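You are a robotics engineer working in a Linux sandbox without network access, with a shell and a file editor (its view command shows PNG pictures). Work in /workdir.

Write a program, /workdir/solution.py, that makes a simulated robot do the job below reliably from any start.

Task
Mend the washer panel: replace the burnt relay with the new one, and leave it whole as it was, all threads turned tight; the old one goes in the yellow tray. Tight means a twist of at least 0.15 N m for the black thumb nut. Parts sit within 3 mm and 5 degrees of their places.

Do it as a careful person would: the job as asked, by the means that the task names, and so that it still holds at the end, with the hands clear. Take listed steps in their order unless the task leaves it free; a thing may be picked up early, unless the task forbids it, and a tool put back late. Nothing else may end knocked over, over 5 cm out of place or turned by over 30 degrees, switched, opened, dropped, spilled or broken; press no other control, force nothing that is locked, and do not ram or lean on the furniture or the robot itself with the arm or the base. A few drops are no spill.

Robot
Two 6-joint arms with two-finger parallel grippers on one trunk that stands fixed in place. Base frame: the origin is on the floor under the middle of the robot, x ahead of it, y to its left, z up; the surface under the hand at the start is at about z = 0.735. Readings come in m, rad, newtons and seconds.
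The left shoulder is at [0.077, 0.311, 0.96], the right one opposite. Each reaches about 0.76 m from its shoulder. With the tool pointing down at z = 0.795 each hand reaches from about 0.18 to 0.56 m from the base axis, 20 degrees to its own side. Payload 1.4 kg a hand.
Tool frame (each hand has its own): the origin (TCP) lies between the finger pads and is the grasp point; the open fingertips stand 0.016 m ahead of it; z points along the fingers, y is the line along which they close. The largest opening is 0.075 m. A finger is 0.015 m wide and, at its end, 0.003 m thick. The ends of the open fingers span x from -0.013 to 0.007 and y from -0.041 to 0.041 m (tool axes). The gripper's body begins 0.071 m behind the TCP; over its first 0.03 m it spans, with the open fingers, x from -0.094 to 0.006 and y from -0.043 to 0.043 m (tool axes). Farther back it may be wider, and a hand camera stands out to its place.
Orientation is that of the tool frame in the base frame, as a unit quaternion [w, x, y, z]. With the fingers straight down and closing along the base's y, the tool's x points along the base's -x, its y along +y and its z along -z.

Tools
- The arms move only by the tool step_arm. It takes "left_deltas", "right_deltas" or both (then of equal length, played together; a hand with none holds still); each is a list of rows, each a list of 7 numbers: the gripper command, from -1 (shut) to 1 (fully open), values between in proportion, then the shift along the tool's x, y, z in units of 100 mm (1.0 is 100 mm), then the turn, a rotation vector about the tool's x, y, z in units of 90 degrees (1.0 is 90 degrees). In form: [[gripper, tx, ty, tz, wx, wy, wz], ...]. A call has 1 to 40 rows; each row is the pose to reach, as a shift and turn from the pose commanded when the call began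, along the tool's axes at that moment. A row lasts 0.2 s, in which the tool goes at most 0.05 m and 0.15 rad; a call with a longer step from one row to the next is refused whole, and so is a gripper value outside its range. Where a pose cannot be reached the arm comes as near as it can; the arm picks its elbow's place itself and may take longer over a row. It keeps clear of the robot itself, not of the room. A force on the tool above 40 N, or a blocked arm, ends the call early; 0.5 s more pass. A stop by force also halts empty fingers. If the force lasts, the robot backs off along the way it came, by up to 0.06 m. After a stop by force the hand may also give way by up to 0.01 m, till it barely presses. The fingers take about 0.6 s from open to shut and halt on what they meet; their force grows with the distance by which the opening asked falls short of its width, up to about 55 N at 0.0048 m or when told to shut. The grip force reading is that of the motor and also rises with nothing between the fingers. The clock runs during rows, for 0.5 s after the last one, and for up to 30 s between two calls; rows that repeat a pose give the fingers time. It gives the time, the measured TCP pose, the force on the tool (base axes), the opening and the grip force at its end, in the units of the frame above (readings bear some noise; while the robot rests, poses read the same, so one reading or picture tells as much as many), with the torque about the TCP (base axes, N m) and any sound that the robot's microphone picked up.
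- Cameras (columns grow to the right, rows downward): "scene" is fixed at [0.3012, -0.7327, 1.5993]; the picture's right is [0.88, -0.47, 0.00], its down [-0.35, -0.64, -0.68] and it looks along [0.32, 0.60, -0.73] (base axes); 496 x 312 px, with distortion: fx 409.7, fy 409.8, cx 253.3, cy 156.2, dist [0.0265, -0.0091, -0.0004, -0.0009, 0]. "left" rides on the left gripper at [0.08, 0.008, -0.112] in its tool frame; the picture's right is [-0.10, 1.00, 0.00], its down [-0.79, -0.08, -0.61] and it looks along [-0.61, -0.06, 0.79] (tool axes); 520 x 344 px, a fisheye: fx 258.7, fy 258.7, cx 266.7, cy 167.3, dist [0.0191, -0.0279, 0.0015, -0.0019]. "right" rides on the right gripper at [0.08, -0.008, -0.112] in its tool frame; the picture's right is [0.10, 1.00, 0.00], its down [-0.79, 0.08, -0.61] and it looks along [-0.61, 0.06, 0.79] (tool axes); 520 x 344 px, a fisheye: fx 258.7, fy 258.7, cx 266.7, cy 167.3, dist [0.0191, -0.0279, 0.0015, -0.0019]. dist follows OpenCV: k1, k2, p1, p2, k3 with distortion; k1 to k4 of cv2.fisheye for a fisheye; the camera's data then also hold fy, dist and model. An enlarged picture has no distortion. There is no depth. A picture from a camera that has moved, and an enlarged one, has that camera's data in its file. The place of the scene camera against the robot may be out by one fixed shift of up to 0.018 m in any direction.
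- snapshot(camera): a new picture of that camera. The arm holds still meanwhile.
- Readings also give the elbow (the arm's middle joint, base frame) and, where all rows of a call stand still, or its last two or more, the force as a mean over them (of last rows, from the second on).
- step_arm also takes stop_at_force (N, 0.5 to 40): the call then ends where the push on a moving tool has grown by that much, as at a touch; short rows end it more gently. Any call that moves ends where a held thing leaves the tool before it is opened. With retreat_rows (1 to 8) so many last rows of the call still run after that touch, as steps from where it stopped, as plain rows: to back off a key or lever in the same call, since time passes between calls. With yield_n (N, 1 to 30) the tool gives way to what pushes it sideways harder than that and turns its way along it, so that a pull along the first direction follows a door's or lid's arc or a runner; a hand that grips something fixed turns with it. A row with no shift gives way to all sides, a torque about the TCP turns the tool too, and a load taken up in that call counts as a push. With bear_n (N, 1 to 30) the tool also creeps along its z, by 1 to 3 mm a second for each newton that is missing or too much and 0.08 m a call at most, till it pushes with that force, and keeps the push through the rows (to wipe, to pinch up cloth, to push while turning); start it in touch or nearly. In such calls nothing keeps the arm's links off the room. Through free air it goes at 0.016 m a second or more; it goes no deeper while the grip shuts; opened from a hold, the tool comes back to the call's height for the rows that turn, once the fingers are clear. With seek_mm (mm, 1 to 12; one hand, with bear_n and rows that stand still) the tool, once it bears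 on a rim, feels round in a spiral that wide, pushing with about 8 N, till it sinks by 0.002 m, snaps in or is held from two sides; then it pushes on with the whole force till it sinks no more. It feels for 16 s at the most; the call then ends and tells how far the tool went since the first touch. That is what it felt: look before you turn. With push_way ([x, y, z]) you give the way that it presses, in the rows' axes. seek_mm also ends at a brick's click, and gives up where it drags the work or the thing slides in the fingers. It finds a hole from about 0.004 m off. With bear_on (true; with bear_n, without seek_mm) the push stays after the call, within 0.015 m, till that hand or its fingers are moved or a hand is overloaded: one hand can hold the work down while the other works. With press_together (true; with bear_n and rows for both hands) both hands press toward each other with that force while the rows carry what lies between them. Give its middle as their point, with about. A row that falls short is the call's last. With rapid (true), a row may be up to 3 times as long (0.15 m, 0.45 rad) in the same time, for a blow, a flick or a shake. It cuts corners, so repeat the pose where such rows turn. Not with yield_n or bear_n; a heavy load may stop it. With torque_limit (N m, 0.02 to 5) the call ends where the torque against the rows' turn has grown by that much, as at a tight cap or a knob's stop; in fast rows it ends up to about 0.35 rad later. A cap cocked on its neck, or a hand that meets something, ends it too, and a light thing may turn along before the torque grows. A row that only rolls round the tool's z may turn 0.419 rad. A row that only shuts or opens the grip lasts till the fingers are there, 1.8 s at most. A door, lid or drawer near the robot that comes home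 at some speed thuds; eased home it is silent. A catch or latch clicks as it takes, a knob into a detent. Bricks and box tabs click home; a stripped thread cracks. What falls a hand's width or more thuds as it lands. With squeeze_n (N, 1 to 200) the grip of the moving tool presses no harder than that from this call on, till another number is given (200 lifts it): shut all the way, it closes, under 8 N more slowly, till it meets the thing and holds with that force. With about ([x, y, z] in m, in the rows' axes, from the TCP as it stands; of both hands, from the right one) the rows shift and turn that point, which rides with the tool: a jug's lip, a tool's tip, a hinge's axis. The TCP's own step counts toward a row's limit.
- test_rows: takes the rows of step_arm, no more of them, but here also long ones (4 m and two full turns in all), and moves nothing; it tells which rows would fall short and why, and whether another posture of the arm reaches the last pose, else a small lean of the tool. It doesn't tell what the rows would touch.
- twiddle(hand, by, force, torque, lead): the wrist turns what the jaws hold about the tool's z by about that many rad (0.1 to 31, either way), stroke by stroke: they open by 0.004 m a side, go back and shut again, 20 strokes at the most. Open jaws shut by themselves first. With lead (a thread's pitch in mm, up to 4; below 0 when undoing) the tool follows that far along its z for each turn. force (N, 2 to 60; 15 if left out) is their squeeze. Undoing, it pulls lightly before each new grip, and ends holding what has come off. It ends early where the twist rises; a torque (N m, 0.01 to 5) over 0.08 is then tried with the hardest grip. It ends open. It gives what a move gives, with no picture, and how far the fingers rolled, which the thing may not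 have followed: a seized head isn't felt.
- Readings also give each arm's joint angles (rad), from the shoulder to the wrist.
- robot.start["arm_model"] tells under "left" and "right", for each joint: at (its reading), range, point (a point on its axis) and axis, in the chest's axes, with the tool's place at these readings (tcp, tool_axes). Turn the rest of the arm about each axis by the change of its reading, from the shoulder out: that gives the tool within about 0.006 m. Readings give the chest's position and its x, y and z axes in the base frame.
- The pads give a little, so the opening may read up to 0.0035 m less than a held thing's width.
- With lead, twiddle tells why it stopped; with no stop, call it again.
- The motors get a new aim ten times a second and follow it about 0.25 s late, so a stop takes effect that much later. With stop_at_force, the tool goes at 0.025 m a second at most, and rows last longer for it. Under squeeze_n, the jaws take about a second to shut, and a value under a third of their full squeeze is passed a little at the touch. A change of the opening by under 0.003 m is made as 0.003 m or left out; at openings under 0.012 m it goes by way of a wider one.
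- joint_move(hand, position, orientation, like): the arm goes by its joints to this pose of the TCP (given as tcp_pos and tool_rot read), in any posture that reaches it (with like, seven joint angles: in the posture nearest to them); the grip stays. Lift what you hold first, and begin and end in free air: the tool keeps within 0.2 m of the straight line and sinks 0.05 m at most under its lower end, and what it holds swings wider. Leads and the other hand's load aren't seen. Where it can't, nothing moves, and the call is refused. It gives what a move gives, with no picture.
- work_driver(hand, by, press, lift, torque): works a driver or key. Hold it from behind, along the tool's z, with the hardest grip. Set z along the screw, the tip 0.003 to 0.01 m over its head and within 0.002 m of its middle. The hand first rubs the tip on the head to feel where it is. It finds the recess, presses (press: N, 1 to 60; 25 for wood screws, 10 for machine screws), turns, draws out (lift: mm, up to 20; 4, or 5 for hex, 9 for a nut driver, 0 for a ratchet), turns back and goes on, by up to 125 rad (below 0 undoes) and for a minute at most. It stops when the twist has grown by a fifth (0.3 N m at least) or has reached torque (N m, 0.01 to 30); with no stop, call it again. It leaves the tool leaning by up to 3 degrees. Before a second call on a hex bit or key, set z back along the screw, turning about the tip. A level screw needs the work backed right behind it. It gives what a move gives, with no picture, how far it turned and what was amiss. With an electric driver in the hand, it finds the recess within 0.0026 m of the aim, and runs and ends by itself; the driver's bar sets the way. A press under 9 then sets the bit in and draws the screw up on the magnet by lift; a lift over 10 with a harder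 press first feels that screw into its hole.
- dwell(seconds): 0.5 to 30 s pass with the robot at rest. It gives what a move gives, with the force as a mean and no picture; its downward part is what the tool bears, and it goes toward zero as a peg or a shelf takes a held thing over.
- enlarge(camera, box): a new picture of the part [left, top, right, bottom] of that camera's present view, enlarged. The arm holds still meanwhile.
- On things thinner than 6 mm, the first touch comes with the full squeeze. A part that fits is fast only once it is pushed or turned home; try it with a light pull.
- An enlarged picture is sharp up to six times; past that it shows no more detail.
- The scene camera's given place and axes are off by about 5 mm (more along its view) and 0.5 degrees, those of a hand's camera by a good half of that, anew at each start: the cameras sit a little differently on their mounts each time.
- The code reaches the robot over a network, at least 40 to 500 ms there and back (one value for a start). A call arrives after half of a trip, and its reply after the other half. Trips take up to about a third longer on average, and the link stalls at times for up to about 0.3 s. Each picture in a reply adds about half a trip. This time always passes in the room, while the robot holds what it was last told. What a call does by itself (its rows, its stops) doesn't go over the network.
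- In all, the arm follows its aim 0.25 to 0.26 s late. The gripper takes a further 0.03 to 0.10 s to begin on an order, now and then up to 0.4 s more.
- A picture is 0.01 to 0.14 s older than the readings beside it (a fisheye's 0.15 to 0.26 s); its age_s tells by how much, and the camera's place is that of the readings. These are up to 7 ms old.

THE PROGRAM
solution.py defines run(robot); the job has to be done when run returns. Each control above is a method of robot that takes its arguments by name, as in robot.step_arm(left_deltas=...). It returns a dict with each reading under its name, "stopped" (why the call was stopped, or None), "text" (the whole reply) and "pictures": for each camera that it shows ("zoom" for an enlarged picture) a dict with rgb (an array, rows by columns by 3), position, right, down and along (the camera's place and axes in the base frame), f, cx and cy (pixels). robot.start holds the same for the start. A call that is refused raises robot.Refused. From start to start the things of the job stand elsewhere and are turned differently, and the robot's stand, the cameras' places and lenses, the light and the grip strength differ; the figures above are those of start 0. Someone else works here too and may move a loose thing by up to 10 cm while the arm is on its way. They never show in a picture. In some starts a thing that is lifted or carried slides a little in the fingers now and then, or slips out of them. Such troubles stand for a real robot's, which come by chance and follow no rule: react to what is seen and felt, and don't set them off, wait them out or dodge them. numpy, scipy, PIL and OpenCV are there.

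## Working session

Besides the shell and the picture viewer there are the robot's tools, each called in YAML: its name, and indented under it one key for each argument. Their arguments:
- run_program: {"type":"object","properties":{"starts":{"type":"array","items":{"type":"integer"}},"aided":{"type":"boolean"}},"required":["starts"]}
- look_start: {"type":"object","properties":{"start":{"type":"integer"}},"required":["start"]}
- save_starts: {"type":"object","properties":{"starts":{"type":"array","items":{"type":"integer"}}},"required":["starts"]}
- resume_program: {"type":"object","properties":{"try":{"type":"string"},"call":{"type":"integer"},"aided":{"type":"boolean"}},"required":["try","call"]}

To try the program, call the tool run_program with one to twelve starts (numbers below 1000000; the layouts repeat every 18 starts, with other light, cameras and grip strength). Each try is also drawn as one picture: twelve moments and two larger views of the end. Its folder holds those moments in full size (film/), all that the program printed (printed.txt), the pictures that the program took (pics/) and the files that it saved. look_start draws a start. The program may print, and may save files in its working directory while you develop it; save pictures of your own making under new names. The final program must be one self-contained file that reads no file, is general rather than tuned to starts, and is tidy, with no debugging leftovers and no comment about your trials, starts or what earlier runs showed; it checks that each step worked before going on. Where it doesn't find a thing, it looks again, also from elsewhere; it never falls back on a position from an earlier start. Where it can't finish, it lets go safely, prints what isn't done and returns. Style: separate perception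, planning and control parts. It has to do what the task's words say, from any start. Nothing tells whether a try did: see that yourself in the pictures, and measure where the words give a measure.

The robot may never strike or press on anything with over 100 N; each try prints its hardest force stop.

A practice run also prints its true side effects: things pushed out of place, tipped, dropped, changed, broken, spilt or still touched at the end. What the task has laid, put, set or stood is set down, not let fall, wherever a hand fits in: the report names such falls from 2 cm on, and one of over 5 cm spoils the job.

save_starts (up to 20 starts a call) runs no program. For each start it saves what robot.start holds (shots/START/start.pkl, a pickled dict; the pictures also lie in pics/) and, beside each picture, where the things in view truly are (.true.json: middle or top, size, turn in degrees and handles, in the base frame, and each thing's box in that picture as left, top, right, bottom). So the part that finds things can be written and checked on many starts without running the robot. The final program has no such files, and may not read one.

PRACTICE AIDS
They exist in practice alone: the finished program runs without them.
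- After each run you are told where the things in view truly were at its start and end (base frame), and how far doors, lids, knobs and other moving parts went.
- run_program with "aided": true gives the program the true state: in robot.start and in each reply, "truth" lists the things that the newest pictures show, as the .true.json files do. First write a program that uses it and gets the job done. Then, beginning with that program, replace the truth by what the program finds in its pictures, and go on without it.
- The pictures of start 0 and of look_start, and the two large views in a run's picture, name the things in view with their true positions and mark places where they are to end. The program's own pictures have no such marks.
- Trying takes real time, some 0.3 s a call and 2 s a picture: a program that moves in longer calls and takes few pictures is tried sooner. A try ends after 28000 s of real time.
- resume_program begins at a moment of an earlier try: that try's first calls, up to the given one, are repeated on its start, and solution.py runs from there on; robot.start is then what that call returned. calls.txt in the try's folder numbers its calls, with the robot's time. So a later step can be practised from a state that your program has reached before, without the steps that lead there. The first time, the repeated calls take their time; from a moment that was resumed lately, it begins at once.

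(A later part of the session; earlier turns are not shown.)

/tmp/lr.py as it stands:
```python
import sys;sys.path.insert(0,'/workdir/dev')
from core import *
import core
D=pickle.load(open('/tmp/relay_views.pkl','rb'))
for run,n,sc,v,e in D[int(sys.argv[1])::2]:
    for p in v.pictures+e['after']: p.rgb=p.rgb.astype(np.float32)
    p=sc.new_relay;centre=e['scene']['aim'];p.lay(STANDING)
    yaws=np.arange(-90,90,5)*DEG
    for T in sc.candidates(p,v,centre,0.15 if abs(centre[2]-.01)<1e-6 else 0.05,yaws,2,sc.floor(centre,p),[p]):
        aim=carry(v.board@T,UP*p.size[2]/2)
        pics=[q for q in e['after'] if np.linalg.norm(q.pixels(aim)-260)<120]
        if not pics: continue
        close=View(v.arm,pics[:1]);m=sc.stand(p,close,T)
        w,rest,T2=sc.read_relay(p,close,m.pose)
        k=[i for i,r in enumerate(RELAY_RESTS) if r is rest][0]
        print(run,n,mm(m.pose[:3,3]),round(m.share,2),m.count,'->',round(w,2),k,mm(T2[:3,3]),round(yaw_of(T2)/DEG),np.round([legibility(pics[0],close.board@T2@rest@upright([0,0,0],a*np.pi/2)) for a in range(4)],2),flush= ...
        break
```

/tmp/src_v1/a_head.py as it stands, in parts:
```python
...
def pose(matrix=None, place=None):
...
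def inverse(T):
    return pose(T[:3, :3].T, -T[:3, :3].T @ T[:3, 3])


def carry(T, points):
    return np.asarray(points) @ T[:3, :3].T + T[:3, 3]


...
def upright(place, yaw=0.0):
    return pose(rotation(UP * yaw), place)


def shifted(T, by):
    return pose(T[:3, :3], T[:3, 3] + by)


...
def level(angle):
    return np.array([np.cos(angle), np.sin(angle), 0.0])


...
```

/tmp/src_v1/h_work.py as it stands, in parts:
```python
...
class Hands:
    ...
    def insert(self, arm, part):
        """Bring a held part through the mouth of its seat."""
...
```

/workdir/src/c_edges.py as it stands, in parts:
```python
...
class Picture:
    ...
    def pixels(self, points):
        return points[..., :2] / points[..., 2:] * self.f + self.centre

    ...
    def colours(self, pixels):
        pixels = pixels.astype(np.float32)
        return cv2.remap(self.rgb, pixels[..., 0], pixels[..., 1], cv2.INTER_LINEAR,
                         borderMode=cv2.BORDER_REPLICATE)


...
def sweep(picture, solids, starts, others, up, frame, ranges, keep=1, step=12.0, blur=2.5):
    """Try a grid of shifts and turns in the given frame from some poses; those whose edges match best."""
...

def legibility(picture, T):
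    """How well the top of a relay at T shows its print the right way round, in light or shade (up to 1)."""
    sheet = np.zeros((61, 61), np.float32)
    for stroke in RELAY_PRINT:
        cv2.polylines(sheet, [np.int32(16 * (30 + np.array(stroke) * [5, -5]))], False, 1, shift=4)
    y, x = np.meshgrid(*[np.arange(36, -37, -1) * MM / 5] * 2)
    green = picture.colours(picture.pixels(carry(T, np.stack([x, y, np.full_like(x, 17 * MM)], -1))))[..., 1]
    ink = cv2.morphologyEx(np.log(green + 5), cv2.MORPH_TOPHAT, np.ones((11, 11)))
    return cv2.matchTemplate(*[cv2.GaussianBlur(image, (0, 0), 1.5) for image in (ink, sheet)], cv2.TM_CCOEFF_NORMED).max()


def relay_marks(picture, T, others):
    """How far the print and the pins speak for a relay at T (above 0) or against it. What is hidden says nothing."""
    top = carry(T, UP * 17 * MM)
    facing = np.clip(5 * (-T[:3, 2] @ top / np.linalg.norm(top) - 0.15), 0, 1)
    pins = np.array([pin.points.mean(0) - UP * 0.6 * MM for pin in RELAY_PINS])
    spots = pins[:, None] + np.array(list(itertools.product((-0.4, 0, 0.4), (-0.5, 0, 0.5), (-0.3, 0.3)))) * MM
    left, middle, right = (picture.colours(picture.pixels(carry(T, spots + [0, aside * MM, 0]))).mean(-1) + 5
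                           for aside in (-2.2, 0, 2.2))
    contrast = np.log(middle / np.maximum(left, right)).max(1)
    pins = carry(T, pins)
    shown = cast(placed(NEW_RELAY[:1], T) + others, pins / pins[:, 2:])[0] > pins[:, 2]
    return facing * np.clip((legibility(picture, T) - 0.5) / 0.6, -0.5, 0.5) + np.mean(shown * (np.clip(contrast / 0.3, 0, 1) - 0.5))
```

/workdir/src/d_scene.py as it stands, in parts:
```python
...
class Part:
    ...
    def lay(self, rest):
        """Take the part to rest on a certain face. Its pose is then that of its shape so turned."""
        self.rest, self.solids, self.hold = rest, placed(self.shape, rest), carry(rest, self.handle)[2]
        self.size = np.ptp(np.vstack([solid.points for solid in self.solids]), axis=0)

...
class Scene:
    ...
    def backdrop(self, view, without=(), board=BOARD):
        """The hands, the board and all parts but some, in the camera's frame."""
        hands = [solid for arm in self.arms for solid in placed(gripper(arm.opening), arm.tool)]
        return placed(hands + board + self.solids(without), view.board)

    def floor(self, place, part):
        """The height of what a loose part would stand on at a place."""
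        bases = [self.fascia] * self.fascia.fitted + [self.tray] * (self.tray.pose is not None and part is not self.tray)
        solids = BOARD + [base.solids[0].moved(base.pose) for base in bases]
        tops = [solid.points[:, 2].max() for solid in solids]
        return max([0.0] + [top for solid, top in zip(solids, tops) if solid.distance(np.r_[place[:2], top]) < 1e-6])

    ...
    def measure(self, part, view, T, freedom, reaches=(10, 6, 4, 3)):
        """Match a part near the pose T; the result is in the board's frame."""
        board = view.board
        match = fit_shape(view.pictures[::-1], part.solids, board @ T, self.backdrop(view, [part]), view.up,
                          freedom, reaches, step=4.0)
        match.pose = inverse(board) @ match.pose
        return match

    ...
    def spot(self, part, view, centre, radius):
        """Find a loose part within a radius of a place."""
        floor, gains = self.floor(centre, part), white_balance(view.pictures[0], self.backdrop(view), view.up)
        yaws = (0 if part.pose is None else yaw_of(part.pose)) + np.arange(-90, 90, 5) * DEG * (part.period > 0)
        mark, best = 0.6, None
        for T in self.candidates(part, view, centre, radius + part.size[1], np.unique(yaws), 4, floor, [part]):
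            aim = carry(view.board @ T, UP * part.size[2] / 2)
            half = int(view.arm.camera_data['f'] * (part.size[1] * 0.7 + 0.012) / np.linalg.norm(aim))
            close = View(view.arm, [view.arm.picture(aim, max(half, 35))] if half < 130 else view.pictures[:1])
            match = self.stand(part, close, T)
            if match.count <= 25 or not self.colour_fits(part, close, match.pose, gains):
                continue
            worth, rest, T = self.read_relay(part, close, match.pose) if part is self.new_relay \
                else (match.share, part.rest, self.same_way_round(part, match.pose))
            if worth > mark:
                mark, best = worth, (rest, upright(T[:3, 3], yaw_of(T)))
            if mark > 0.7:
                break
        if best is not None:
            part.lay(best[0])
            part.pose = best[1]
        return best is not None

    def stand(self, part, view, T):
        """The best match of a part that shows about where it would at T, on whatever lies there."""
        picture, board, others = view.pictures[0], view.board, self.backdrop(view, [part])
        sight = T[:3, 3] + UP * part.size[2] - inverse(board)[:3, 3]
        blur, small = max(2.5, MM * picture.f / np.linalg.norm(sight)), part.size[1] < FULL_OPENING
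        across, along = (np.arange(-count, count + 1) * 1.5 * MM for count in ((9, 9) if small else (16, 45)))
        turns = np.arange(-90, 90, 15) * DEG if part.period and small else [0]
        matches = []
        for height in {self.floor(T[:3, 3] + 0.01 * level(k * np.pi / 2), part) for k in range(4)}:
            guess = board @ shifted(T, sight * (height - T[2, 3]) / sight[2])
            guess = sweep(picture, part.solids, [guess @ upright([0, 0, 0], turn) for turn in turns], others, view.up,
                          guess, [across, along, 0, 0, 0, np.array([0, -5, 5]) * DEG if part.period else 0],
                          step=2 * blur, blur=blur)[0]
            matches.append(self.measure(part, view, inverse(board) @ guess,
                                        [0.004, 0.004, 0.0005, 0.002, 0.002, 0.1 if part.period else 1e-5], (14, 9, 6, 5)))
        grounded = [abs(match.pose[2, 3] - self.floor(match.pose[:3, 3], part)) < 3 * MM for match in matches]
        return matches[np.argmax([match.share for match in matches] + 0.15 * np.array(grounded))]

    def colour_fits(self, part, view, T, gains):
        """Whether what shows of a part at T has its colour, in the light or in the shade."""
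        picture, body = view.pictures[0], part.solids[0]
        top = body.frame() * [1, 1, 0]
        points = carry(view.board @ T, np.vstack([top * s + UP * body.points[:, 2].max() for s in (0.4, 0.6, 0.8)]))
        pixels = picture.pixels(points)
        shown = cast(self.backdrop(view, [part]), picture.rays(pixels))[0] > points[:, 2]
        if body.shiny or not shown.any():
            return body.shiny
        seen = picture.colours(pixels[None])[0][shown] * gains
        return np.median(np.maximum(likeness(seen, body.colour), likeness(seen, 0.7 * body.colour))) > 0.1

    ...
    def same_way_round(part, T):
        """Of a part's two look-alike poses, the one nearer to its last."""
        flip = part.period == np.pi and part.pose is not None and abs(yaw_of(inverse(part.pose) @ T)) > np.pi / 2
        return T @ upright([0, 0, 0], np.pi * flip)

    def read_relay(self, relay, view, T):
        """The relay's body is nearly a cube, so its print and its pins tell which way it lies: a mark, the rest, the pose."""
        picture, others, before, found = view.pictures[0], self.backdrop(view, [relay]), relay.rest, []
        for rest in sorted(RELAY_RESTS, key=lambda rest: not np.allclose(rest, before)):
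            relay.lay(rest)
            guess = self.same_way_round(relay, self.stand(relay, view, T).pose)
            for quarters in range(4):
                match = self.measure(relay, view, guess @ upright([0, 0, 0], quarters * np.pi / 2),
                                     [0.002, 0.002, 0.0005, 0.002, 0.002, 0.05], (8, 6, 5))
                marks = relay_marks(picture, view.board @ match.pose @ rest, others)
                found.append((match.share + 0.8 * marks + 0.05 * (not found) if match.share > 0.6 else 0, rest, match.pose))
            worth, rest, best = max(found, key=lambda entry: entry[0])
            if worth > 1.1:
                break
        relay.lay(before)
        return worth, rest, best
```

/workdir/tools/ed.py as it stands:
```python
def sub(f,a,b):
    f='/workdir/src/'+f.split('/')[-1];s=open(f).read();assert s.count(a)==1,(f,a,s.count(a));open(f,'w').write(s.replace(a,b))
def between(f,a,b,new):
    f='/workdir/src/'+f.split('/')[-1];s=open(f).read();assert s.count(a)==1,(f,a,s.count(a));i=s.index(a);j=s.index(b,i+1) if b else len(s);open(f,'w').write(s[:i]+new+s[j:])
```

View /tmp/m.png

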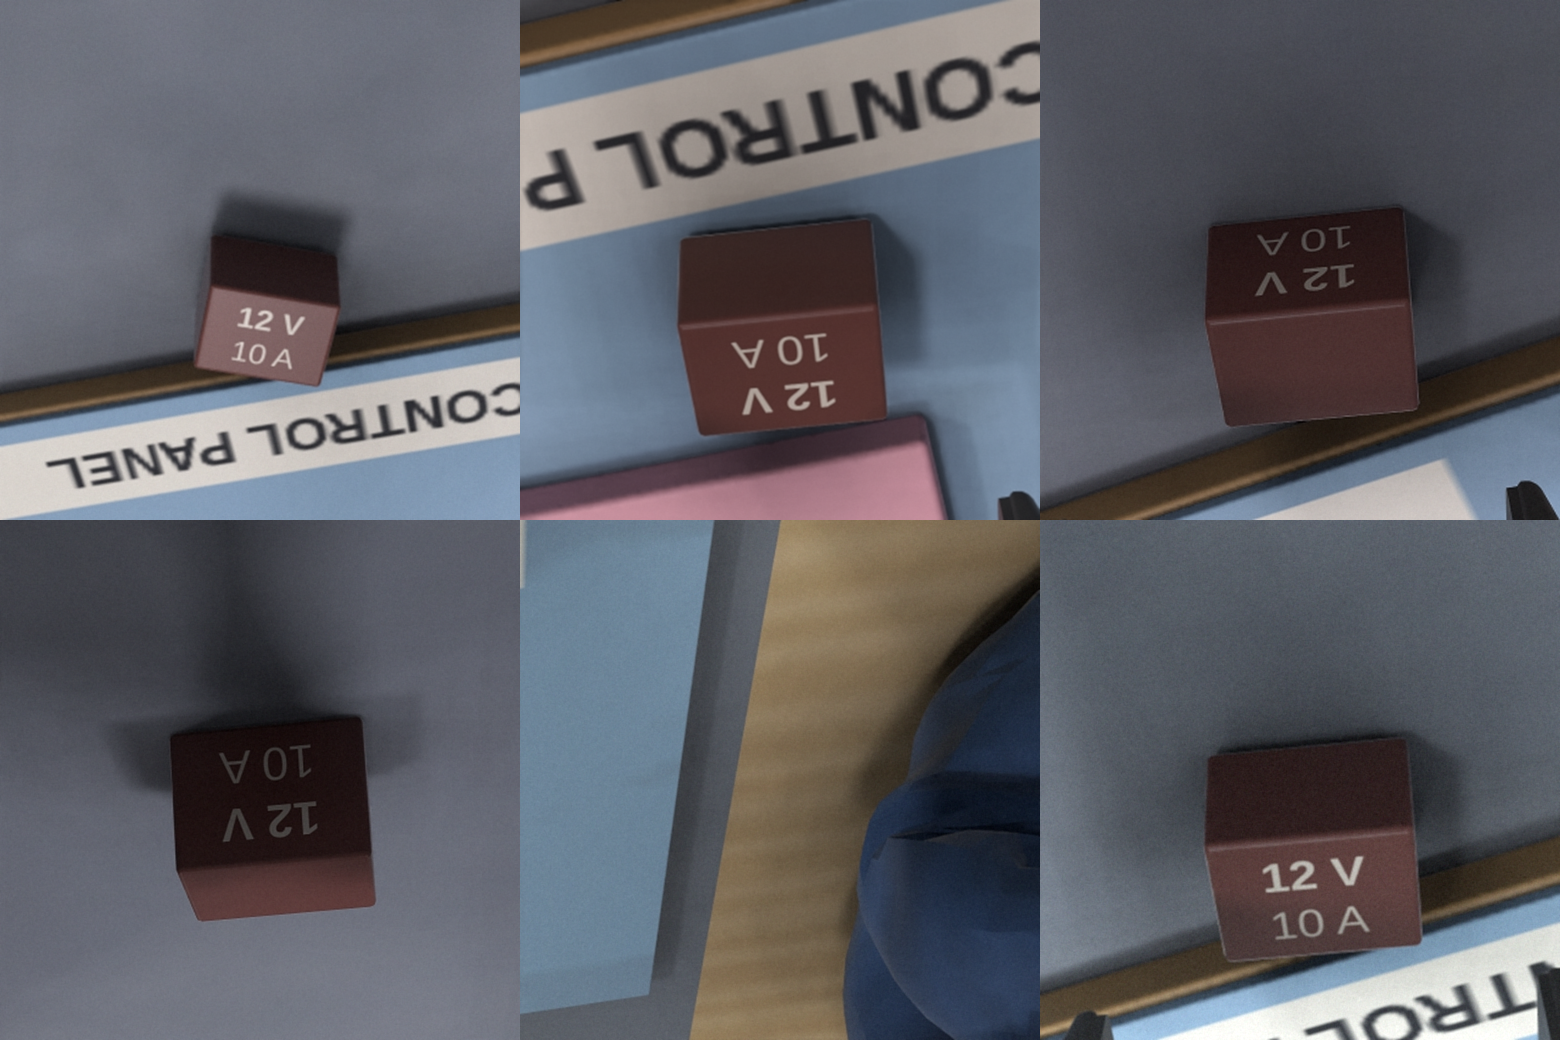

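```bash
cd /workdir; cat > /tmp/e1.py <<'E'
import sys;sys.path.insert(0,'/workdir/tools')
from ed import *
between('c_edges.py','def legibility(',"def relay_marks",'''def read_print(picture, T, turns, reach=6):
    """How well the relay's print shows (up to 1), in light or shade, and the pose at which it does.

    It is sought at some turns from T, and within a reach of so many fifths of a millimetre.
    """
    sheet, found = np.zeros((61, 61), np.float32), []
    for stroke in RELAY_PRINT:
        cv2.polylines(sheet, [np.int32(16 * (30 + np.array(stroke) * [5, -5]))], False, 1, shift=4)
    y, x = np.meshgrid(*[np.arange(30 + reach, -31 - reach, -1) * MM / 5] * 2)
    for turned in (T @ upright([0, 0, 0], turn) for turn in turns):
        green = picture.colours(picture.pixels(carry(turned, np.stack([x, y, np.full_like(x, 17 * MM)], -1))))[..., 1]
        ink = cv2.morphologyEx(np.log(green + 5), cv2.MORPH_TOPHAT, np.ones((11, 11)))
        scores = cv2.matchTemplate(*[cv2.GaussianBlur(image, (0, 0), 1.5) for image in (ink, sheet)], cv2.TM_CCOEFF_NORMED)
        _, score, _, (column, row) = cv2.minMaxLoc(scores)
        found.append((score, turned @ pose(None, np.array([reach - row, reach - column, 0]) * MM / 5)))
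    return max(found, key=lambda entry: entry[0])


''')
sub('c_edges.py','legibility(picture, T) - 0.5','read_print(picture, T, (0, np.pi))[0] - 0.5')
between('d_scene.py','    def stand(self, part, view, T):','    def colour_fits','''    def footings(self, part, view, T):
        """The poses in which a part shows about where it would at T, on whatever lies there."""
        sight = T[:3, 3] + UP * part.size[2] - inverse(view.board)[:3, 3]
        heights = {self.floor(T[:3, 3] + 0.01 * level(k * np.pi / 2), part) for k in range(4)}
        return [shifted(T, sight * (height - T[2, 3]) / sight[2]) for height in heights]

    def credit(self, part, match):
        """The share of a match, which counts for less if the part hovers or is sunk in."""
        return match.share - 0.15 * (abs(match.pose[2, 3] - self.floor(match.pose[:3, 3], part)) > 3 * MM)

    def stand(self, part, view, T):
        """The best match of a loose part that shows about where it would at T."""
        picture, board, others = view.pictures[0], view.board, self.backdrop(view, [part])
        distance = np.linalg.norm(carry(board @ T, UP * part.size[2]))
        blur, small = max(2.5, MM * picture.f / distance), part.size[1] < FULL_OPENING
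        across, along = (np.arange(-count, count + 1) * 1.5 * MM for count in ((9, 9) if small else (16, 45)))
        turns = np.arange(-90, 90, 15) * DEG if part.period and small else [0]
        matches = []
        for guess in board @ self.footings(part, view, T):
            guess = sweep(picture, part.solids, [guess @ upright([0, 0, 0], turn) for turn in turns], others, view.up,
                          guess, [across, along, 0, 0, 0, np.array([0, -5, 5]) * DEG if part.period else 0],
                          step=2 * blur, blur=blur)[0]
            matches.append(self.measure(part, view, inverse(board) @ guess,
                                        [0.004, 0.004, 0.0005, 0.002, 0.002, 0.1 if part.period else 1e-5], (14, 9, 6, 5)))
        return max(matches, key=lambda match: self.credit(part, match))

''')
between('d_scene.py','    def read_relay(self, relay, view, T):',None,'''    def read_relay(self, relay, view, T):
        """The relay's body is nearly a cube, so its print and its pins tell which way it lies: a mark, the rest, the pose."""
        picture, board, others, before, found = view.pictures[0], view.board, self.backdrop(view, [relay]), relay.rest, []
        legible, printed = read_print(picture, board @ T, np.arange(0, 360, 6) * DEG, 70)
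        for rest in sorted(RELAY_RESTS, key=lambda rest: not np.allclose(rest, before)):
            relay.lay(rest)
            if relay.standing and legible > 0.65:
                guesses = self.footings(relay, view, inverse(board) @ printed)
            else:
                guess = self.same_way_round(relay, self.stand(relay, view, T).pose)
                guesses = [guess @ upright([0, 0, 0], quarters * np.pi / 2) for quarters in range(4)]
            for guess in guesses:
                match = self.measure(relay, view, guess, [0.002, 0.002, 0.0005, 0.002, 0.002, 0.05], (8, 6, 5))
                marks = relay_marks(picture, board @ match.pose @ rest, others)
                worth = self.credit(relay, match) + 0.8 * marks + 0.05 * (not found)
                found.append((worth * (match.share > 0.6 or marks > 0.3), rest, match.pose))
            worth, rest, best = max(found, key=lambda entry: entry[0])
            if worth > 1.1:
                break
        relay.lay(before)
        return worth, rest, best
''')
E
python /tmp/e1.py; sed -i 's/np.round(\[legibility.*for a in range(4)\],2)/round(read_print(pics[0],close.board@T,np.arange(0,360,6)*DEG,70)[0],2),round(read_print(pics[0],close.board@T2@rest,[0])[0],2),round(time.time()-t0,1)/; s/        w,rest,T2=/        t0=time.time();w,rest,T2=/' /tmp/lr.py
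(python /tmp/lr.py 0 > /tmp/a0.txt & python /tmp/lr.py 1 > /tmp/a1.txt; wait); sort -k1,1 -k2,2n /tmp/a0.txt /tmp/a1.txt | sed 's/_start/ /'
```

```text
031 9 14 [-50.5 212.5   9.4] 1.0 149 -> 1.43 0 [-50.4 212.5   9.2] 69 0.86 0.88 0.5
032 9 202 [-51.3 211.3  10.6] 0.83 200 -> 1.29 0 [-51.3 211.4  10.5] 69 0.85 0.87 0.5
033 1 14 [-53.9 301.5   9.2] 0.97 115 -> 1.44 0 [-53.9 301.5   9.2] 36 0.87 0.89 0.4
033 12 14 [-91.6 244.3  -0. ] 0.23 27 -> 1.23 0 [-95.8 244.5   0.1] 164 0.8 0.87 0.4
033 12 204 [-97.8 243.7   1.9] 0.84 208 -> 1.3 0 [-97.8 243.7   1.9] 165 0.85 0.86 0.5
033 12 219 [-126.9  209.7    1.2] 0.96 234 -> 1.41 0 [-126.9  209.7    1.2] 1 0.89 0.88 0.4
033 3 14 [-93.8 241.4   0.1] 0.76 110 -> 1.21 0 [-93.8 241.4   0.1] 156 0.77 0.87 0.4
033 3 20 [-99.3 244.   -0. ] 0.34 41 -> 1.2 0 [-93.2 241.5   0.1] 158 0.84 0.89 0.4
033 5 20 [-46.7 320.3   9.4] 0.81 120 -> 1.26 0 [-46.7 320.3   9.3] -35 0.89 0.89 0.4
033 5 209 [-48.3 321.3  11.2] 0.8 193 -> 1.25 0 [-48.3 321.2  11.2] -35 0.88 0.85 0.5
036 1 18 [-53.7 301.4   9.2] 0.99 142 -> 1.44 0 [-53.7 301.4   9.2] 36 0.87 0.89 0.3
037 18 18 [ 11.1 251.1  15.4] 0.73 120 -> 1.18 0 [ 11.1 251.2  15.3] 148 0.85 0.88 0.5
037 18 284 [ 11.2 250.5  15.3] 0.98 162 -> 1.44 0 [ 11.2 250.5  15.3] 147 0.87 0.88 0.5
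037 18 300 [-125.9  211.4    1.3] 0.98 236 -> 1.43 0 [-125.9  211.4    1.3] 0 0.89 0.87 0.4
037 19 18 [-53.9 301.4   9.5] 0.86 136 -> 1.31 0 [-53.9 301.4   9.5] 36 0.87 0.89 0.4
037 20 18 [-39.5 271.5   9.2] 0.84 140 -> 1.26 0 [-39.5 271.5   9.3] -158 0.85 0.89 0.4
037 20 224 [-41.5 270.7  10.5] 0.79 184 -> 1.24 0 [-41.4 270.7  10.4] -158 0.86 0.88 0.4
037 21 18 [-94.  241.3   0.1] 0.81 117 -> 1.23 0 [-93.9 241.3   0.1] 156 0.78 0.87 0.4
037 21 25 [-99.4 243.8   0. ] 0.25 24 -> 1.17 0 [-93.1 241.5   0.1] 158 0.84 0.9 0.4
037 21 226 [-95.  240.4   1.1] 0.92 198 -> 1.35 0 [-95.  240.5   1. ] 158 0.86 0.88 0.5
037 21 238 [-126.3  211.5    0.2] 0.77 135 -> 1.22 0 [-126.2  211.5    0. ] 0 0.88 0.89 0.4
037 22 22 [-76.7 280.4   9.2] 0.77 105 -> 1.21 0 [-76.7 280.4   9.2] -55 0.88 0.88 0.5
037 22 230 [-76.7 280.6  10.5] 0.98 215 -> 1.43 0 [-76.7 280.6  10.6] -55 0.88 0.87 0.5
037 23 19 [-46.8 320.    9.3] 0.82 119 -> 1.27 0 [-46.8 320.    9.3] -35 0.9 0.89 0.5
037 24 18 [ 15.  318.4   9.3] 0.94 149 -> 1.4 0 [ 15.  318.4   9.3] -93 0.86 0.89 0.4
037 24 234 [ 13.  318.5   8.9] 0.96 174 -> 1.41 0 [ 13.  318.5   8.9] -92 0.84 0.88 0.4
037 26 18 [ -5.4 326.3   9.5] 0.89 132 -> 1.34 0 [ -5.4 326.3   9.5] -34 0.87 0.89 0.4
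037 26 212 [ -5.2 325.9   9.7] 0.74 157 -> 1.18 0 [ -5.1 325.9   9.7] -35 0.91 0.9 0.5
037 28 18 [-50.8 271.5   9.7] 0.84 134 -> 1.28 0 [-50.7 271.5   9.5] 136 0.88 0.89 0.5
037 28 224 [-51.7 271.   10.7] 0.85 207 -> 1.31 0 [-51.7 271.   10.7] 135 0.89 0.87 0.5
037 28 238 [-125.3  208.4    1.1] 0.98 237 -> 1.43 0 [-125.3  208.4    1.1] 1 0.87 0.87 0.5
037 29 25 [-100.6  292.8    0. ] 0.73 101 -> 1.39 1 [-100.2  292.7    0.8] 163 0.4 0.33 1.1
037 31 18 [-45.6 248.    8.8] 0.92 130 -> 1.43 0 [-45.7 248.    8.8] -8 0.82 0.85 0.4
037 31 216 [-50.  248.6   9.8] 0.91 212 -> 1.36 0 [-49.9 248.6   9.8] -7 0.82 0.88 0.5
037 32 18 [ 22.7 289.1   9.7] 0.93 148 -> 1.38 0 [ 22.7 289.1   9.7] 61 0.88 0.89 0.4
038 108 18 [ 10.9 251.1  15.5] 0.75 123 -> 1.19 0 [ 10.8 251.1  15.5] 147 0.85 0.88 0.4
038 108 249 [ 11.  250.5  15.4] 0.7 172 -> 1.4 0 [ 10.  249.6  16.8] 148 0.88 0.88 0.4
038 108 261 [-128.2  211.1    1.1] 0.98 235 -> 1.43 0 [-128.2  211.1    1.1] 1 0.88 0.87 0.4
038 109 18 [-53.8 301.6   9.2] 0.94 113 -> 1.39 0 [-53.8 301.6   9.2] 36 0.88 0.89 0.4
038 109 247 [-54.  301.5  10.1] 1.0 247 -> 1.29 0 [-53.3 301.8   9.2] 36 0.89 0.89 0.5
038 110 18 [-39.3 271.7   9.2] 0.77 126 -> 1.22 0 [-39.3 271.7   9.2] -158 0.86 0.9 0.4
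038 110 238 [-39.5 271.    9.4] 0.68 164 -> 1.45 0 [-39.8 272.4  10.9] -158 0.81 0.85 0.3
038 110 254 [-128.3  210.4    1.5] 0.94 225 -> 1.39 0 [-128.3  210.4    1.5] -50 0.89 0.88 0.4
038 111 18 [-94.  241.5   0.1] 0.85 123 -> 1.32 0 [-94.  241.4   0.2] 156 0.78 0.87 0.4
038 111 242 [-94.4 241.5  -0.1] 0.96 136 -> 1.42 0 [-94.3 241.5  -0.1] 158 0.86 0.89 0.4
038 111 258 [-128.1  213.8    0.7] 0.96 232 -> 1.42 0 [-128.1  213.8    0.7] 0 0.88 0.87 0.4
038 112 22 [-76.8 280.3   9.2] 0.73 104 -> 1.18 0 [-76.8 280.3   9.2] -55 0.86 0.89 0.4
038 112 247 [-77.6 281.2  10.6] 0.95 208 -> 1.39 0 [-77.6 281.2  10.5] -55 0.88 0.87 0.6
038 113 18 [-46.5 320.3   9.3] 0.76 112 -> 1.21 0 [-46.5 320.3   9.3] -35 0.9 0.89 0.4
038 113 262 [-48.2 321.   11.1] 0.8 195 -> 1.25 0 [-48.2 320.9  11.1] -35 0.9 0.86 0.4
038 114 18 [ 15.1 318.6   9.3] 0.91 139 -> 1.38 0 [ 15.1 318.6   9.3] -93 0.85 0.87 0.4
038 114 240 [ 13.1 318.7   9.3] 0.92 165 -> 1.39 0 [ 13.1 318.7   9.3] -92 0.85 0.88 0.4
038 115 19 [ 32.2 271.4   9.2] 0.7 112 -> 1.14 0 [ 32.2 271.4   9.2] 90 0.89 0.89 0.4
038 115 232 [ -5.3 309.    9.7] 1.0 205 -> 1.45 0 [ -5.3 309.    9.7] 86 0.89 0.89 0.4
038 115 236 [ -5.  309.5   9.8] 0.73 182 -> 1.16 0 [ -5.  309.5   9.8] 86 0.88 0.88 0.4
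038 115 247 [-125.8  214.5    1.5] 0.9 217 -> 1.36 0 [-125.7  214.5    1.5] 0 0.89 0.88 0.4
038 118 18 [-50.5 271.5   9.4] 0.81 131 -> 1.26 0 [-50.5 271.5   9.3] 135 0.87 0.88 0.4
038 118 255 [-51.7 270.9  10.5] 0.85 207 -> 1.29 0 [-51.7 270.9  10.5] 135 0.84 0.87 0.5
038 118 270 [-125.9  209.1    1. ] 0.98 235 -> 1.44 0 [-125.9  209.1    1. ] 0 0.88 0.88 0.5
038 119 25 [-100.8  292.5   -0. ] 0.85 121 -> 1.39 1 [-100.3  292.5    0.6] 163 0.37 0.33 1.1
038 119 258 [-102.1  294.6    0.8] 0.99 178 -> 1.39 1 [-102.2  294.6    2.6] 163 0.52 0.33 1.2
038 119 262 [-101.9  293.1    0.6] 0.63 154 -> 1.4 1 [-101.2  293.7    1.1] 163 0.38 0.09 1.1
038 119 269 [-101.6  293.8   -0.1] 0.66 103 -> 1.26 1 [-100.7  293.7    0.3] 163 0.4 0.32 1.2
038 119 276 [-100.9  293.5    0. ] 0.96 101 -> 1.37 1 [-99.5 293.4   0.2] 161 0.55 0.32 1.0
038 119 319 [-124.6  210.1    0. ] 0.59 143 -> 1.1 1 [-124.2  209.9    1.2] 0 0.43 0.09 1.9
038 119 353 [-124.6  210.    -0.1] 0.36 63 -> 1.04 1 [-124.3  210.2    1.6] 0 0.41 0.13 1.9
038 119 390 [-124.2  210.    -0.1] 0.52 93 -> 1.1 1 [-124.3  210.     1.2] 0 0.41 0.03 1.2
038 119 422 [-124.6  210.3   -0. ] 0.53 129 -> 1.06 1 [-124.3  210.3    1.4] 0 0.44 0.04 1.8
038 119 458 [-124.7  210.2    0. ] 0.54 130 -> 1.07 1 [-124.3  210.1    1.3] 0 0.43 0.09 1.8
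038 119 494 [-124.7  210.2    0. ] 0.55 132 -> 1.08 1 [-124.3  210.1    1.3] 0 0.39 0.16 1.5
038 119 529 [-124.6  210.1   -0. ] 0.52 124 -> 1.08 1 [-124.2  210.3    1.6] 0 0.42 0.06 1.4
038 119 563 [-124.8  210.1    0. ] 0.53 128 -> 0.89 1 [-124.4  210.1    1.5] 0 0.43 0.09 1.5
038 121 18 [-45.1 247.8   8.8] 0.92 119 -> 1.37 0 [-45.1 247.8   8.8] -9 0.8 0.84 0.3
038 121 236 [-48.5 247.9   8.2] 1.0 217 -> 1.45 0 [-48.5 247.9   8.2] -7 0.82 0.89 0.3
038 122 18 [ 22.9 288.9   9.6] 0.93 148 -> 1.38 0 [ 22.9 288.9   9.6] 61 0.88 0.89 0.4
038 122 232 [ 22.1 287.6  10.9] 1.0 245 -> 1.4 0 [ 23.1 288.7   9.3] 61 0.88 0.89 0.4
039 11 18 [  6.3 141.6   9. ] 0.59 38 -> -0.0 0 [  4.7 141.6   9. ] -179 0.34 0.26 3.5
039 11 25 [-100.1  292.6   -0.1] 0.84 113 -> 1.38 1 [-99.7 292.6   0.7] 162 0.38 0.32 1.0
039 11 29 [-100.8  292.9    0.5] 0.94 185 -> 0.79 1 [-97.6 288.6   0.1] -107 0.41 0.05 1.9
039 11 42 [-128.5  216.1   -0. ] 0.56 84 -> 1.19 1 [-127.7  215.5    0. ] 90 0.37 0.04 1.0
039 11 48 [-127.5  217.3   -0.6] 0.98 232 -> 1.4 1 [-127.7  215.2    0.2] 91 0.38 0.32 0.9
039 11 61 [-34.9 121.3   9. ] 0.26 15 -> -0.0 0 [-48.4 124.6  17. ] 0 0.31 0.02 3.1
039 11 68 [-122.4  208.6   -0. ] 0.8 109 -> 1.25 0 [-122.4  208.6   -0. ] -90 0.87 0.86 0.3
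039 17 22 [-114.9  263.4    0.4] 0.98 237 -> 1.4 1 [-114.9  263.4    1.9] 108 0.35 0.86 0.9
039 17 38 [-121.1  205.2    0. ] 0.73 114 -> 1.17 0 [-121.1  205.2    0. ] 89 0.89 0.87 0.3
039 47 18 [  6.1 141.8   9. ] 0.61 40 -> 0.2 0 [  6.  141.9   9. ] 180 0.33 0.25 2.9
039 47 25 [-100.7  292.9   -0.1] 0.72 102 -> 1.4 1 [-100.3  292.9    0.7] 163 0.38 0.32 1.0
039 47 29 [-101.   293.2    0.3] 0.94 182 -> 1.36 1 [-101.   293.2    1.9] 163 0.4 0.32 0.8
039 47 43 [-128.2  214.6   -0. ] 0.55 87 -> 1.04 1 [-127.4  214.    -0. ] 91 0.38 0.18 1.4
039 47 48 [-127.5  215.6   -0.5] 0.98 230 -> 1.4 1 [-127.5  215.4    1. ] 91 0.37 0.31 0.9
039 47 60 [-124.6  211.3    0. ] 0.8 129 -> 1.25 0 [-124.6  211.3    0.1] -92 0.88 0.88 0.3
039 53 22 [-114.6  263.3    0.1] 0.95 226 -> 1.37 1 [-114.6  263.3    1.7] 108 0.35 0.86 0.9
039 53 36 [-38.1 120.8   9. ] 0.4 37 -> -0.0 0 [-41.1 120.8   9. ] -180 0.35 0.2 2.6
039 53 43 [-122.6  206.7   -0. ] 0.61 87 -> 1.06 0 [-122.6  206.7    0. ] 89 0.86 0.88 1.1
041 134 18 [ -5.5 326.3   9.6] 0.87 130 -> 1.32 0 [ -5.5 326.3   9.5] -34 0.87 0.89 0.3
041 134 22 [ -5.4 324.9   9.9] 0.72 164 -> 1.17 0 [ -5.3 324.9   9.8] -35 0.9 0.9 0.4
041 134 26 [ -5.4 325.8   9.7] 0.94 203 -> 1.39 0 [ -5.4 325.8   9.7] -35 0.9 0.89 0.4
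041 134 30 [  1.1 318.9   0. ] 0.93 96 -> 1.18 0 [ -5.3 325.3   9.6] -35 0.91 0.9 0.3
041 134 34 [ -5.3 325.9   9.7] 0.93 151 -> 1.38 0 [ -5.3 325.9   9.7] -35 0.9 0.89 0.3
041 134 38 [ -5.2 325.4   9.6] 0.95 161 -> 1.4 0 [ -5.2 325.4   9.6] -35 0.91 0.9 0.4
041 134 42 [ -5.3 325.9   9.9] 0.93 153 -> 1.37 0 [ -5.3 325.9   9.9] -35 0.89 0.88 0.4
041 138 18 [-91.8 244.4  -0. ] 0.26 29 -> 1.05 0 [-95.7 244.5   0. ] 164 0.79 0.86 1.3
041 138 22 [-93.4 246.1   0. ] 0.48 100 -> 1.39 0 [-96.  244.    0.6] 165 0.85 0.87 0.3
041 138 26 [-96.1 244.2   0.7] 0.97 178 -> 1.42 0 [-96.  244.2   0.7] 165 0.81 0.88 0.4
041 138 30 [-96.7 243.9   0.6] 0.89 163 -> 1.42 0 [-96.  243.7   0.9] 165 0.85 0.88 0.4
```

```bash
cd /workdir; cat > /tmp/e1.py <<'E'
import sys;sys.path.insert(0,'/workdir/tools')
from ed import *
sub('d_scene.py','''        for guess in board @ self.footings(part, view, T):
            guess = sweep(picture, part.solids, [guess @ upright([0, 0, 0], turn) for turn in turns], others, view.up,
                          guess, [across, along, 0, 0, 0, np.array([0, -5, 5]) * DEG if part.period else 0],
                          step=2 * blur, blur=blur)[0]
            matches.append(self.measure(part, view, inverse(board) @ guess,
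                                        [0.004, 0.004, 0.0005, 0.002, 0.002, 0.1 if part.period else 1e-5], (14, 9, 6, 5)))
''','''        for start in board @ self.footings(part, view, T):
            guesses = sweep(picture, part.solids, [start @ upright([0, 0, 0], turn) for turn in turns], others, view.up,
                            start, [across, along, 0, 0, 0, np.array([0, -5, 5]) * DEG if part.period else 0],
                            keep=3, step=2 * blur, blur=blur)
            freedom = [0.004, 0.004, 0.0005, 0.002, 0.002, 0.1 if part.period else 1e-5]
            matches += [self.measure(part, view, inverse(board) @ guess, freedom, (14, 9, 6, 5)) for guess in guesses]
''')
sub('d_scene.py','''        """The share of a match, which counts for less if the part hovers or is sunk in."""
        return match.share - 0.15 * (abs(match.pose[2, 3] - self.floor(match.pose[:3, 3], part)) > 3 * MM)
''','''        """The share of a match, which counts for less if the part hovers or is sunk in."""
        astray = abs(match.pose[2, 3] - self.floor(match.pose[:3, 3], part)) > 3 * MM
        return match.share * (match.count > 25) - 0.15 * astray
''')
sub('d_scene.py',"if match.count <= 25 or not self.colour_fits(part, close, match.pose, gains):","if not self.colour_fits(part, close, match.pose, gains):")
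sub('d_scene.py',"else (match.share, part.rest,","else (match.share * (match.count > 25), part.rest,")
E
python /tmp/e1.py; grep -H "Trouble" runs/03[3-9]*/dev.txt runs/04*/printed.txt runs/04*/dev.txt | sed 's/runs.//; s/dev.txt://' | cut -c1-190
```

```text
038_start113/!!! [29] Trouble: no room for a second hand on the panel in ['remove', 'take', 'pull_off', 'hold_down', 'plan_helper']
038_start119/!!! [380] Trouble: the new relay could not be approached in ['fit', 'bring', 'take', 'reach_for']
038_start119/!!! [435] Trouble: the new relay could not be approached in ['fit', 'bring', 'take', 'reach_for']
038_start119/!!! [503] Trouble: the new relay could not be approached in ['fit', 'bring', 'take', 'reach_for']
038_start119/!!! [572] Trouble: the new relay could not be approached in ['fit', 'bring', 'take', 'reach_for']
040_start134/printed.txt:Trouble: the new relay could not be approached
040_start134/printed.txt:Trouble: the new relay could not be approached
040_start134/printed.txt:Trouble: the new relay could not be approached
040_start134/printed.txt:Trouble: the new relay could not be approached
040_start138/printed.txt:Trouble: the new relay lies on another face
040_start138/printed.txt:Trouble: the new relay lies on another face
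040_start142/printed.txt:Trouble: the left hand has lost what it held
040_start142/printed.txt:Trouble: the fascia could not be approached
041_start134/!!! [43] Trouble: the new relay could not be approached in ['go', 'reach_for']
```

```bash
cd /workdir; cat src/g_arm.py; ls runs/040_start142 runs/040_start142/film
```

```text
# ======================================================================================
# Control: one arm
# ======================================================================================

ROUGH_BOARD = np.array([0.5, 0.0, 0.735])                        # in the robot's base frame
STIFFNESS = np.array([80.0, 80.0, 80.0, 10.0, 10.0, 10.0])       # N m per rad of each joint


class Arm:
    """Moves by joint commands that make up for the joints' friction and softness."""

    def __init__(self, robot, side):
        self.robot, self.side = robot, side
        self.outward = 1 if side == 'left' else -1
        self.chain = Chain(robot.start, side)
        self.calibration = self.partner = None
        self.friction = np.array([0.006, 0.026, 0.016, 0.010, 0.011, 0.011])     # rad of command
        self.sag = np.zeros(6)
        self.width = FULL_OPENING
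        self.load, self.heard = None, ''
        self.read(robot.start)
        self.command = self.q.copy()
        self.calibration = Calibration(self.chain, pose(None, -ROUGH_BOARD), self.q)
        self.camera_data = robot.start['pictures'][side]
        self.mount = inverse(camera_pose(self.camera_data)) @ self.chain.forward(self.q)[0]

    def read(self, reply):
        self.reading = {name: reply[f'{self.side}_{key}']
                        for name, key in (('position', 'tcp_pos'), ('orientation', 'tool_rot'), ('like', 'joint angles'))}
        q = np.array(self.reading['like'])[JOINTS]
        T, J = self.chain.forward(q)
        miss = np.array(self.reading['position']) - T[:3, 3]
        self.q = q + J[:3].T @ np.linalg.solve(J[:3] @ J[:3].T + 0.02 * np.eye(3), miss)
        self.opening = reply[f'{self.side}_opening']
        self.force = np.array(reply[f'{self.side}_ft_force'])
        self.heard += str(reply.get('heard', ''))
        if self.calibration:
            self.calibration.follow(self.q)

    def take_in(self, reply):
        """Read a reply for both arms; False if the call was stopped, which ends the push of both."""
        self.read(reply)
        self.partner.read(reply)
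        if reply['stopped']:
            self.command, self.partner.command = self.q.copy(), self.partner.q.copy()
        if self.emptied():
            raise Trouble(f'the {self.side} hand has lost what it held')
        return not reply['stopped']

    def emptied(self):
        return self.load is not None and self.opening < self.load - 0.007

    def heard_of(self, *sounds):
        return any(sound in self.heard for sound in sounds)

    @property
    def tool(self):
        return self.calibration.forward(self.q)[0]

    @property
    def tip(self):
        return carry(self.tool, TIP)

    def is_at(self, target, sideways=6 * MM, height=5.5 * MM):
        error = self.tip - carry(target, TIP)
        return np.linalg.norm(error[:2]) < sideways and abs(error[2]) < height

    def bearing_of(self, place):
        """The way from the shoulder to a place."""
        way = place - carry(self.calibration.foot(), self.chain.points[0])
        return np.arctan2(way[1], way[0])

    def solve(self, target):
        """Joint angles, well within their limits, for a pose of the tool, or None."""
        bearing = self.bearing_of(target[:3, 3])
        roll = wrap(bearing - np.arctan2(-target[0, 1], target[1, 1]))
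        q = solve_joints(self.calibration.forward, target, [-bearing, 0.6, 1.3, 1.0, np.pi / 2, roll])
        return q if q is not None and self.within_limits(q, 0.15) and q[2] < MOST_BEND else None

    def reaches(self, target):
        return self.solve(target) is not None

    def bend(self, target):
        """How far the elbow is bent with the tool at a pose; 0 if that is out of reach."""
        q = self.solve(target)
        return 0.0 if q is None else q[2]

    def joints_for(self, target, near=None):
        q = solve_joints(self.calibration.forward, target, self.q if near is None else near)
        if q is None or not self.within_limits(q, 0.02):
            raise Trouble(f'the {self.side} hand cannot reach {target[:3, 3].round(3)}')
        return q

    def within_limits(self, q, margin):
        low, high = self.chain.limits.T
        return bool((q > low + margin).all() and (q < high - margin).all() and q[2] > 0.3 + margin)

    def play(self, commands, widths=None, **options):
        """Send joint commands as rows, adding rows where a step would be too long."""
        widths = [self.width] * len(commands) if widths is None else widths
        low, high = self.chain.limits.T
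        low = np.maximum(low + 0.005, [-9, -9, 0.3, -9, -9, -9])
        steps, last = [], self.command
        for q, width in zip(commands, widths):
            q = np.clip(q, low, high - 0.005)
            move = gap(self.chain.forward(q)[0], self.chain.forward(last)[0])
            count = int(max(np.linalg.norm(move[:3]) / 0.044, np.linalg.norm(move[3:]) / 0.14) / (3 if options.get('rapid') else 1)) + 1
            steps += [(last + (q - last) * (k + 1) / count, width) for k in range(count)]
            last = q
        for first in range(0, len(steps), 40):
            origin, rows = inverse(self.chain.forward(self.command)[0]), []
            for q, width in steps[first:first + 40]:
                row = origin @ self.chain.forward(q)[0]
                rows.append([float(v) for v in (np.clip(2 * width / FULL_OPENING - 1, -1, 1), *row[:3, 3] * 10,
                                                *turn_of(row[:3, :3]) / (np.pi / 2))])
            reply = self.robot.step_arm(**{f'{self.side}_deltas': rows}, **options)
            self.command, self.width = q, width
            if not self.take_in(reply):
                return False
            if any('out of reach' in key for key in reply):
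                self.restart()
                return False
        return True

    def restart(self):
        """Make the measured pose the commanded one, whatever the command was; False if that is refused."""
        try:
            reply = self.robot.joint_move(hand=self.side, **self.reading)
        except self.robot.Refused:
            return False
        self.command = self.q.copy()
        self.take_in(reply)
        return True

    def settle(self):
        for _ in range(5):
            before = self.q
            self.take_in(self.robot.dwell(seconds=0.5))
            if np.abs(self.q - before).max() < 0.004:
                break

    def lead(self, path, start=None):
        """Commands that run ahead of a joint path by the friction of the joints that move."""
        moves = np.diff([self.q if start is None else start, *path], axis=0)
        return np.array(path) + self.sag + self.friction * np.clip(moves / 0.0004, -1, 1)

    def follow(self, path, free=True):
        """Go along a joint path and come to rest at its end, or give False. A move in free air teaches the friction."""
        before, commands = self.q, self.lead(path)
        end, ahead = path[-1], commands[-1] - path[-1] - self.sag
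        arrived = self.play([*commands, commands[-1], commands[-1], end + self.sag + 0.3 * ahead])
        if arrived and free:
            last = end - (path[-8] if len(path) >= 8 else before)
            sliding = (np.abs(ahead) > 0.99 * self.friction) & (last * np.sign(ahead) > 0.015)
            miss = sliding * np.clip(end - self.q, -0.008, 0.008)
            self.friction = np.maximum(self.friction + 0.15 * miss * np.sign(ahead), 0.002)
            self.sag += 0.15 * miss
        return arrived

    def line(self, target, pace=0.01, start=None):
        """The joint path of a straight move of the tool, easing in and out."""
        path = [self.q if start is None else start]
        here = self.calibration.forward(path[0])[0]
        move = gap(target, here)
        for s in eased(int(1.5 * max(np.linalg.norm(move[:3]) / pace, np.linalg.norm(move[3:]) / (4 * pace))) + 2):
            path.append(self.joints_for(nudged(here, move * s), path[-1]))
        return path[1:]

    def arc(self, target, start, pace=0.03):
        """The path of a move that is straight in the joints."""
        end = self.solve(target)
        if end is None:
            raise Trouble(f'the {self.side} hand cannot reach {target[:3, 3].round(3)}')
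        way = np.linalg.norm(target[:3, 3] - self.calibration.forward(start)[0][:3, 3])
        return [start + (end - start) * s for s in eased(int(1.5 * max(way, np.abs(end - start).max() / 3) / pace) + 2)]

    def lift(self, height, pace=0.01):
        """The path straight up, or that of the shoulder alone where the arm would be overstretched."""
        try:
            return self.line(shifted(self.tool, UP * height), pace)
        except Trouble:
            return [self.q + np.eye(6)[1] * height / self.swing(TIP)[2] * s for s in eased(6)]

    def rise(self, height, pace=0.01):
        self.follow(self.lift(height, pace), free=False)

    def glide(self, target, pace=0.01, free=True):
        self.follow(self.line(target, pace), free)

    def trim(self, target, point, tolerance, height=1.5 * MM, tries=6, spin=0.025):
        """Bring a point of the tool to its place in the target by short pushes on single joints."""
        goal, boost = carry(target, point), np.zeros(6)
        for _ in range(tries):
            T, J = self.calibration.forward(self.q)
            J = np.vstack([J[:3] - skew(T[:3, :3] @ point) @ J[3:], J[3:]])
            error = np.r_[goal - carry(T, point), gap(target, T)[3:]]
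            flat, turn = np.linalg.norm(error[:2]), np.linalg.norm(error[3:])
            if flat < tolerance and abs(error[2]) < height and turn < 0.025 and abs(error[5]) < spin:
                return True
            coarse = flat > 3 * MM or abs(error[2]) > height or turn > 0.025
            used = np.array([coarse] * 3 + [True] * 3)
            weight = np.array([1, 1, 0.7 * coarse, 0.05, 0.05, 0.05])
            A = J * weight[:, None] * used
            wanted = np.linalg.solve(A.T @ A + 0.02 ** 2 * np.eye(6), A.T @ (error * weight))
            way = np.sign(wanted) * (np.abs(wanted) > [0.002, 0.002, 0.003, 0.0009, 0.0012, spin / 3])
            before, push = self.q, np.abs(way) * wanted + way * (self.friction + boost)
            self.play([before + self.sag + push * s for s in (0.6, 1, 1, 1, 0.3)])
            stuck = (way != 0) & ((self.q - before) * way < 0.3 * np.abs(wanted))
            boost = np.where(stuck, boost + 0.002, 0.0)
        return False

    def swing(self, point):
        """How a point of the tool moves for each radian of the shoulder's lift."""
        T, J = self.calibration.forward(self.q)
        return J[:3, 1] + np.cross(J[3:, 1], T[:3, :3] @ point)

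    def dip(self, point, depth):
        """Lower a point of the tool by the shoulder alone, so that no other joint's friction leads it astray."""
        move = np.eye(6)[1] * depth / -self.swing(point)[2]
        commands = self.lead([self.q + move * s for s in (0.3, 0.6, 0.85, 1)])
        self.play([*commands, commands[-1]])

    def set_width(self, width, squeeze=None):
        self.load = None
        self.play([self.command], [width], **({} if squeeze is None else {'squeeze_n': squeeze}))

    def ramp(self, command, rows):
        return self.play([self.command + (command - self.command) * s for s in eased(rows)])

    def relax(self):
        """Take all push off the motors."""
        lag = np.abs(self.command - self.q).max()
        if lag < 0.1 or not self.restart():
            self.ramp(self.q + self.sag, 2 + int(lag / 0.05))

    def bearing(self, q, force, point, torque=(0, 0, 0)):
        """How far the commands must lie beyond q for the tool to exert a force at a point of its own."""
        T, J = self.calibration.forward(q)
        return J.T @ np.r_[force, np.cross(T[:3, :3] @ point, force) + torque] / STIFFNESS

    def picture(self, aim, half):
        """An enlarged picture about a point in the camera's frame; half is its half width in px."""
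        data = self.camera_data
        off = np.hypot(aim[0], aim[1]) + 1e-9
        centre = np.array([data['cx'], data['cy']]) + data['f'] * np.arctan2(off, aim[2]) * aim[:2] / off
        centre = np.clip(centre, half, np.array(data['rgb'].shape[1::-1]) - half)
        frame = [int(v) for v in (*(centre - half), *(centre + half))]
        return Picture(self.robot.enlarge(camera=self.side, box=frame)['pictures']['zoom'])


def eased(count):
    s = np.arange(1, count + 1) / count
    return s * s * (3 - 2 * s)


runs/040_start142:
calls.txt
film
film.png
pics
printed.txt
solution.py

runs/040_start142/film:
00_0s.png
01_38s.png
02_93s.png
03_158s.png
04_231s.png
05_330s.png
06_513s.png
07_704s.png
08_876s.png
09_1026s.png
10_1277s.png
11_1486s.png
```

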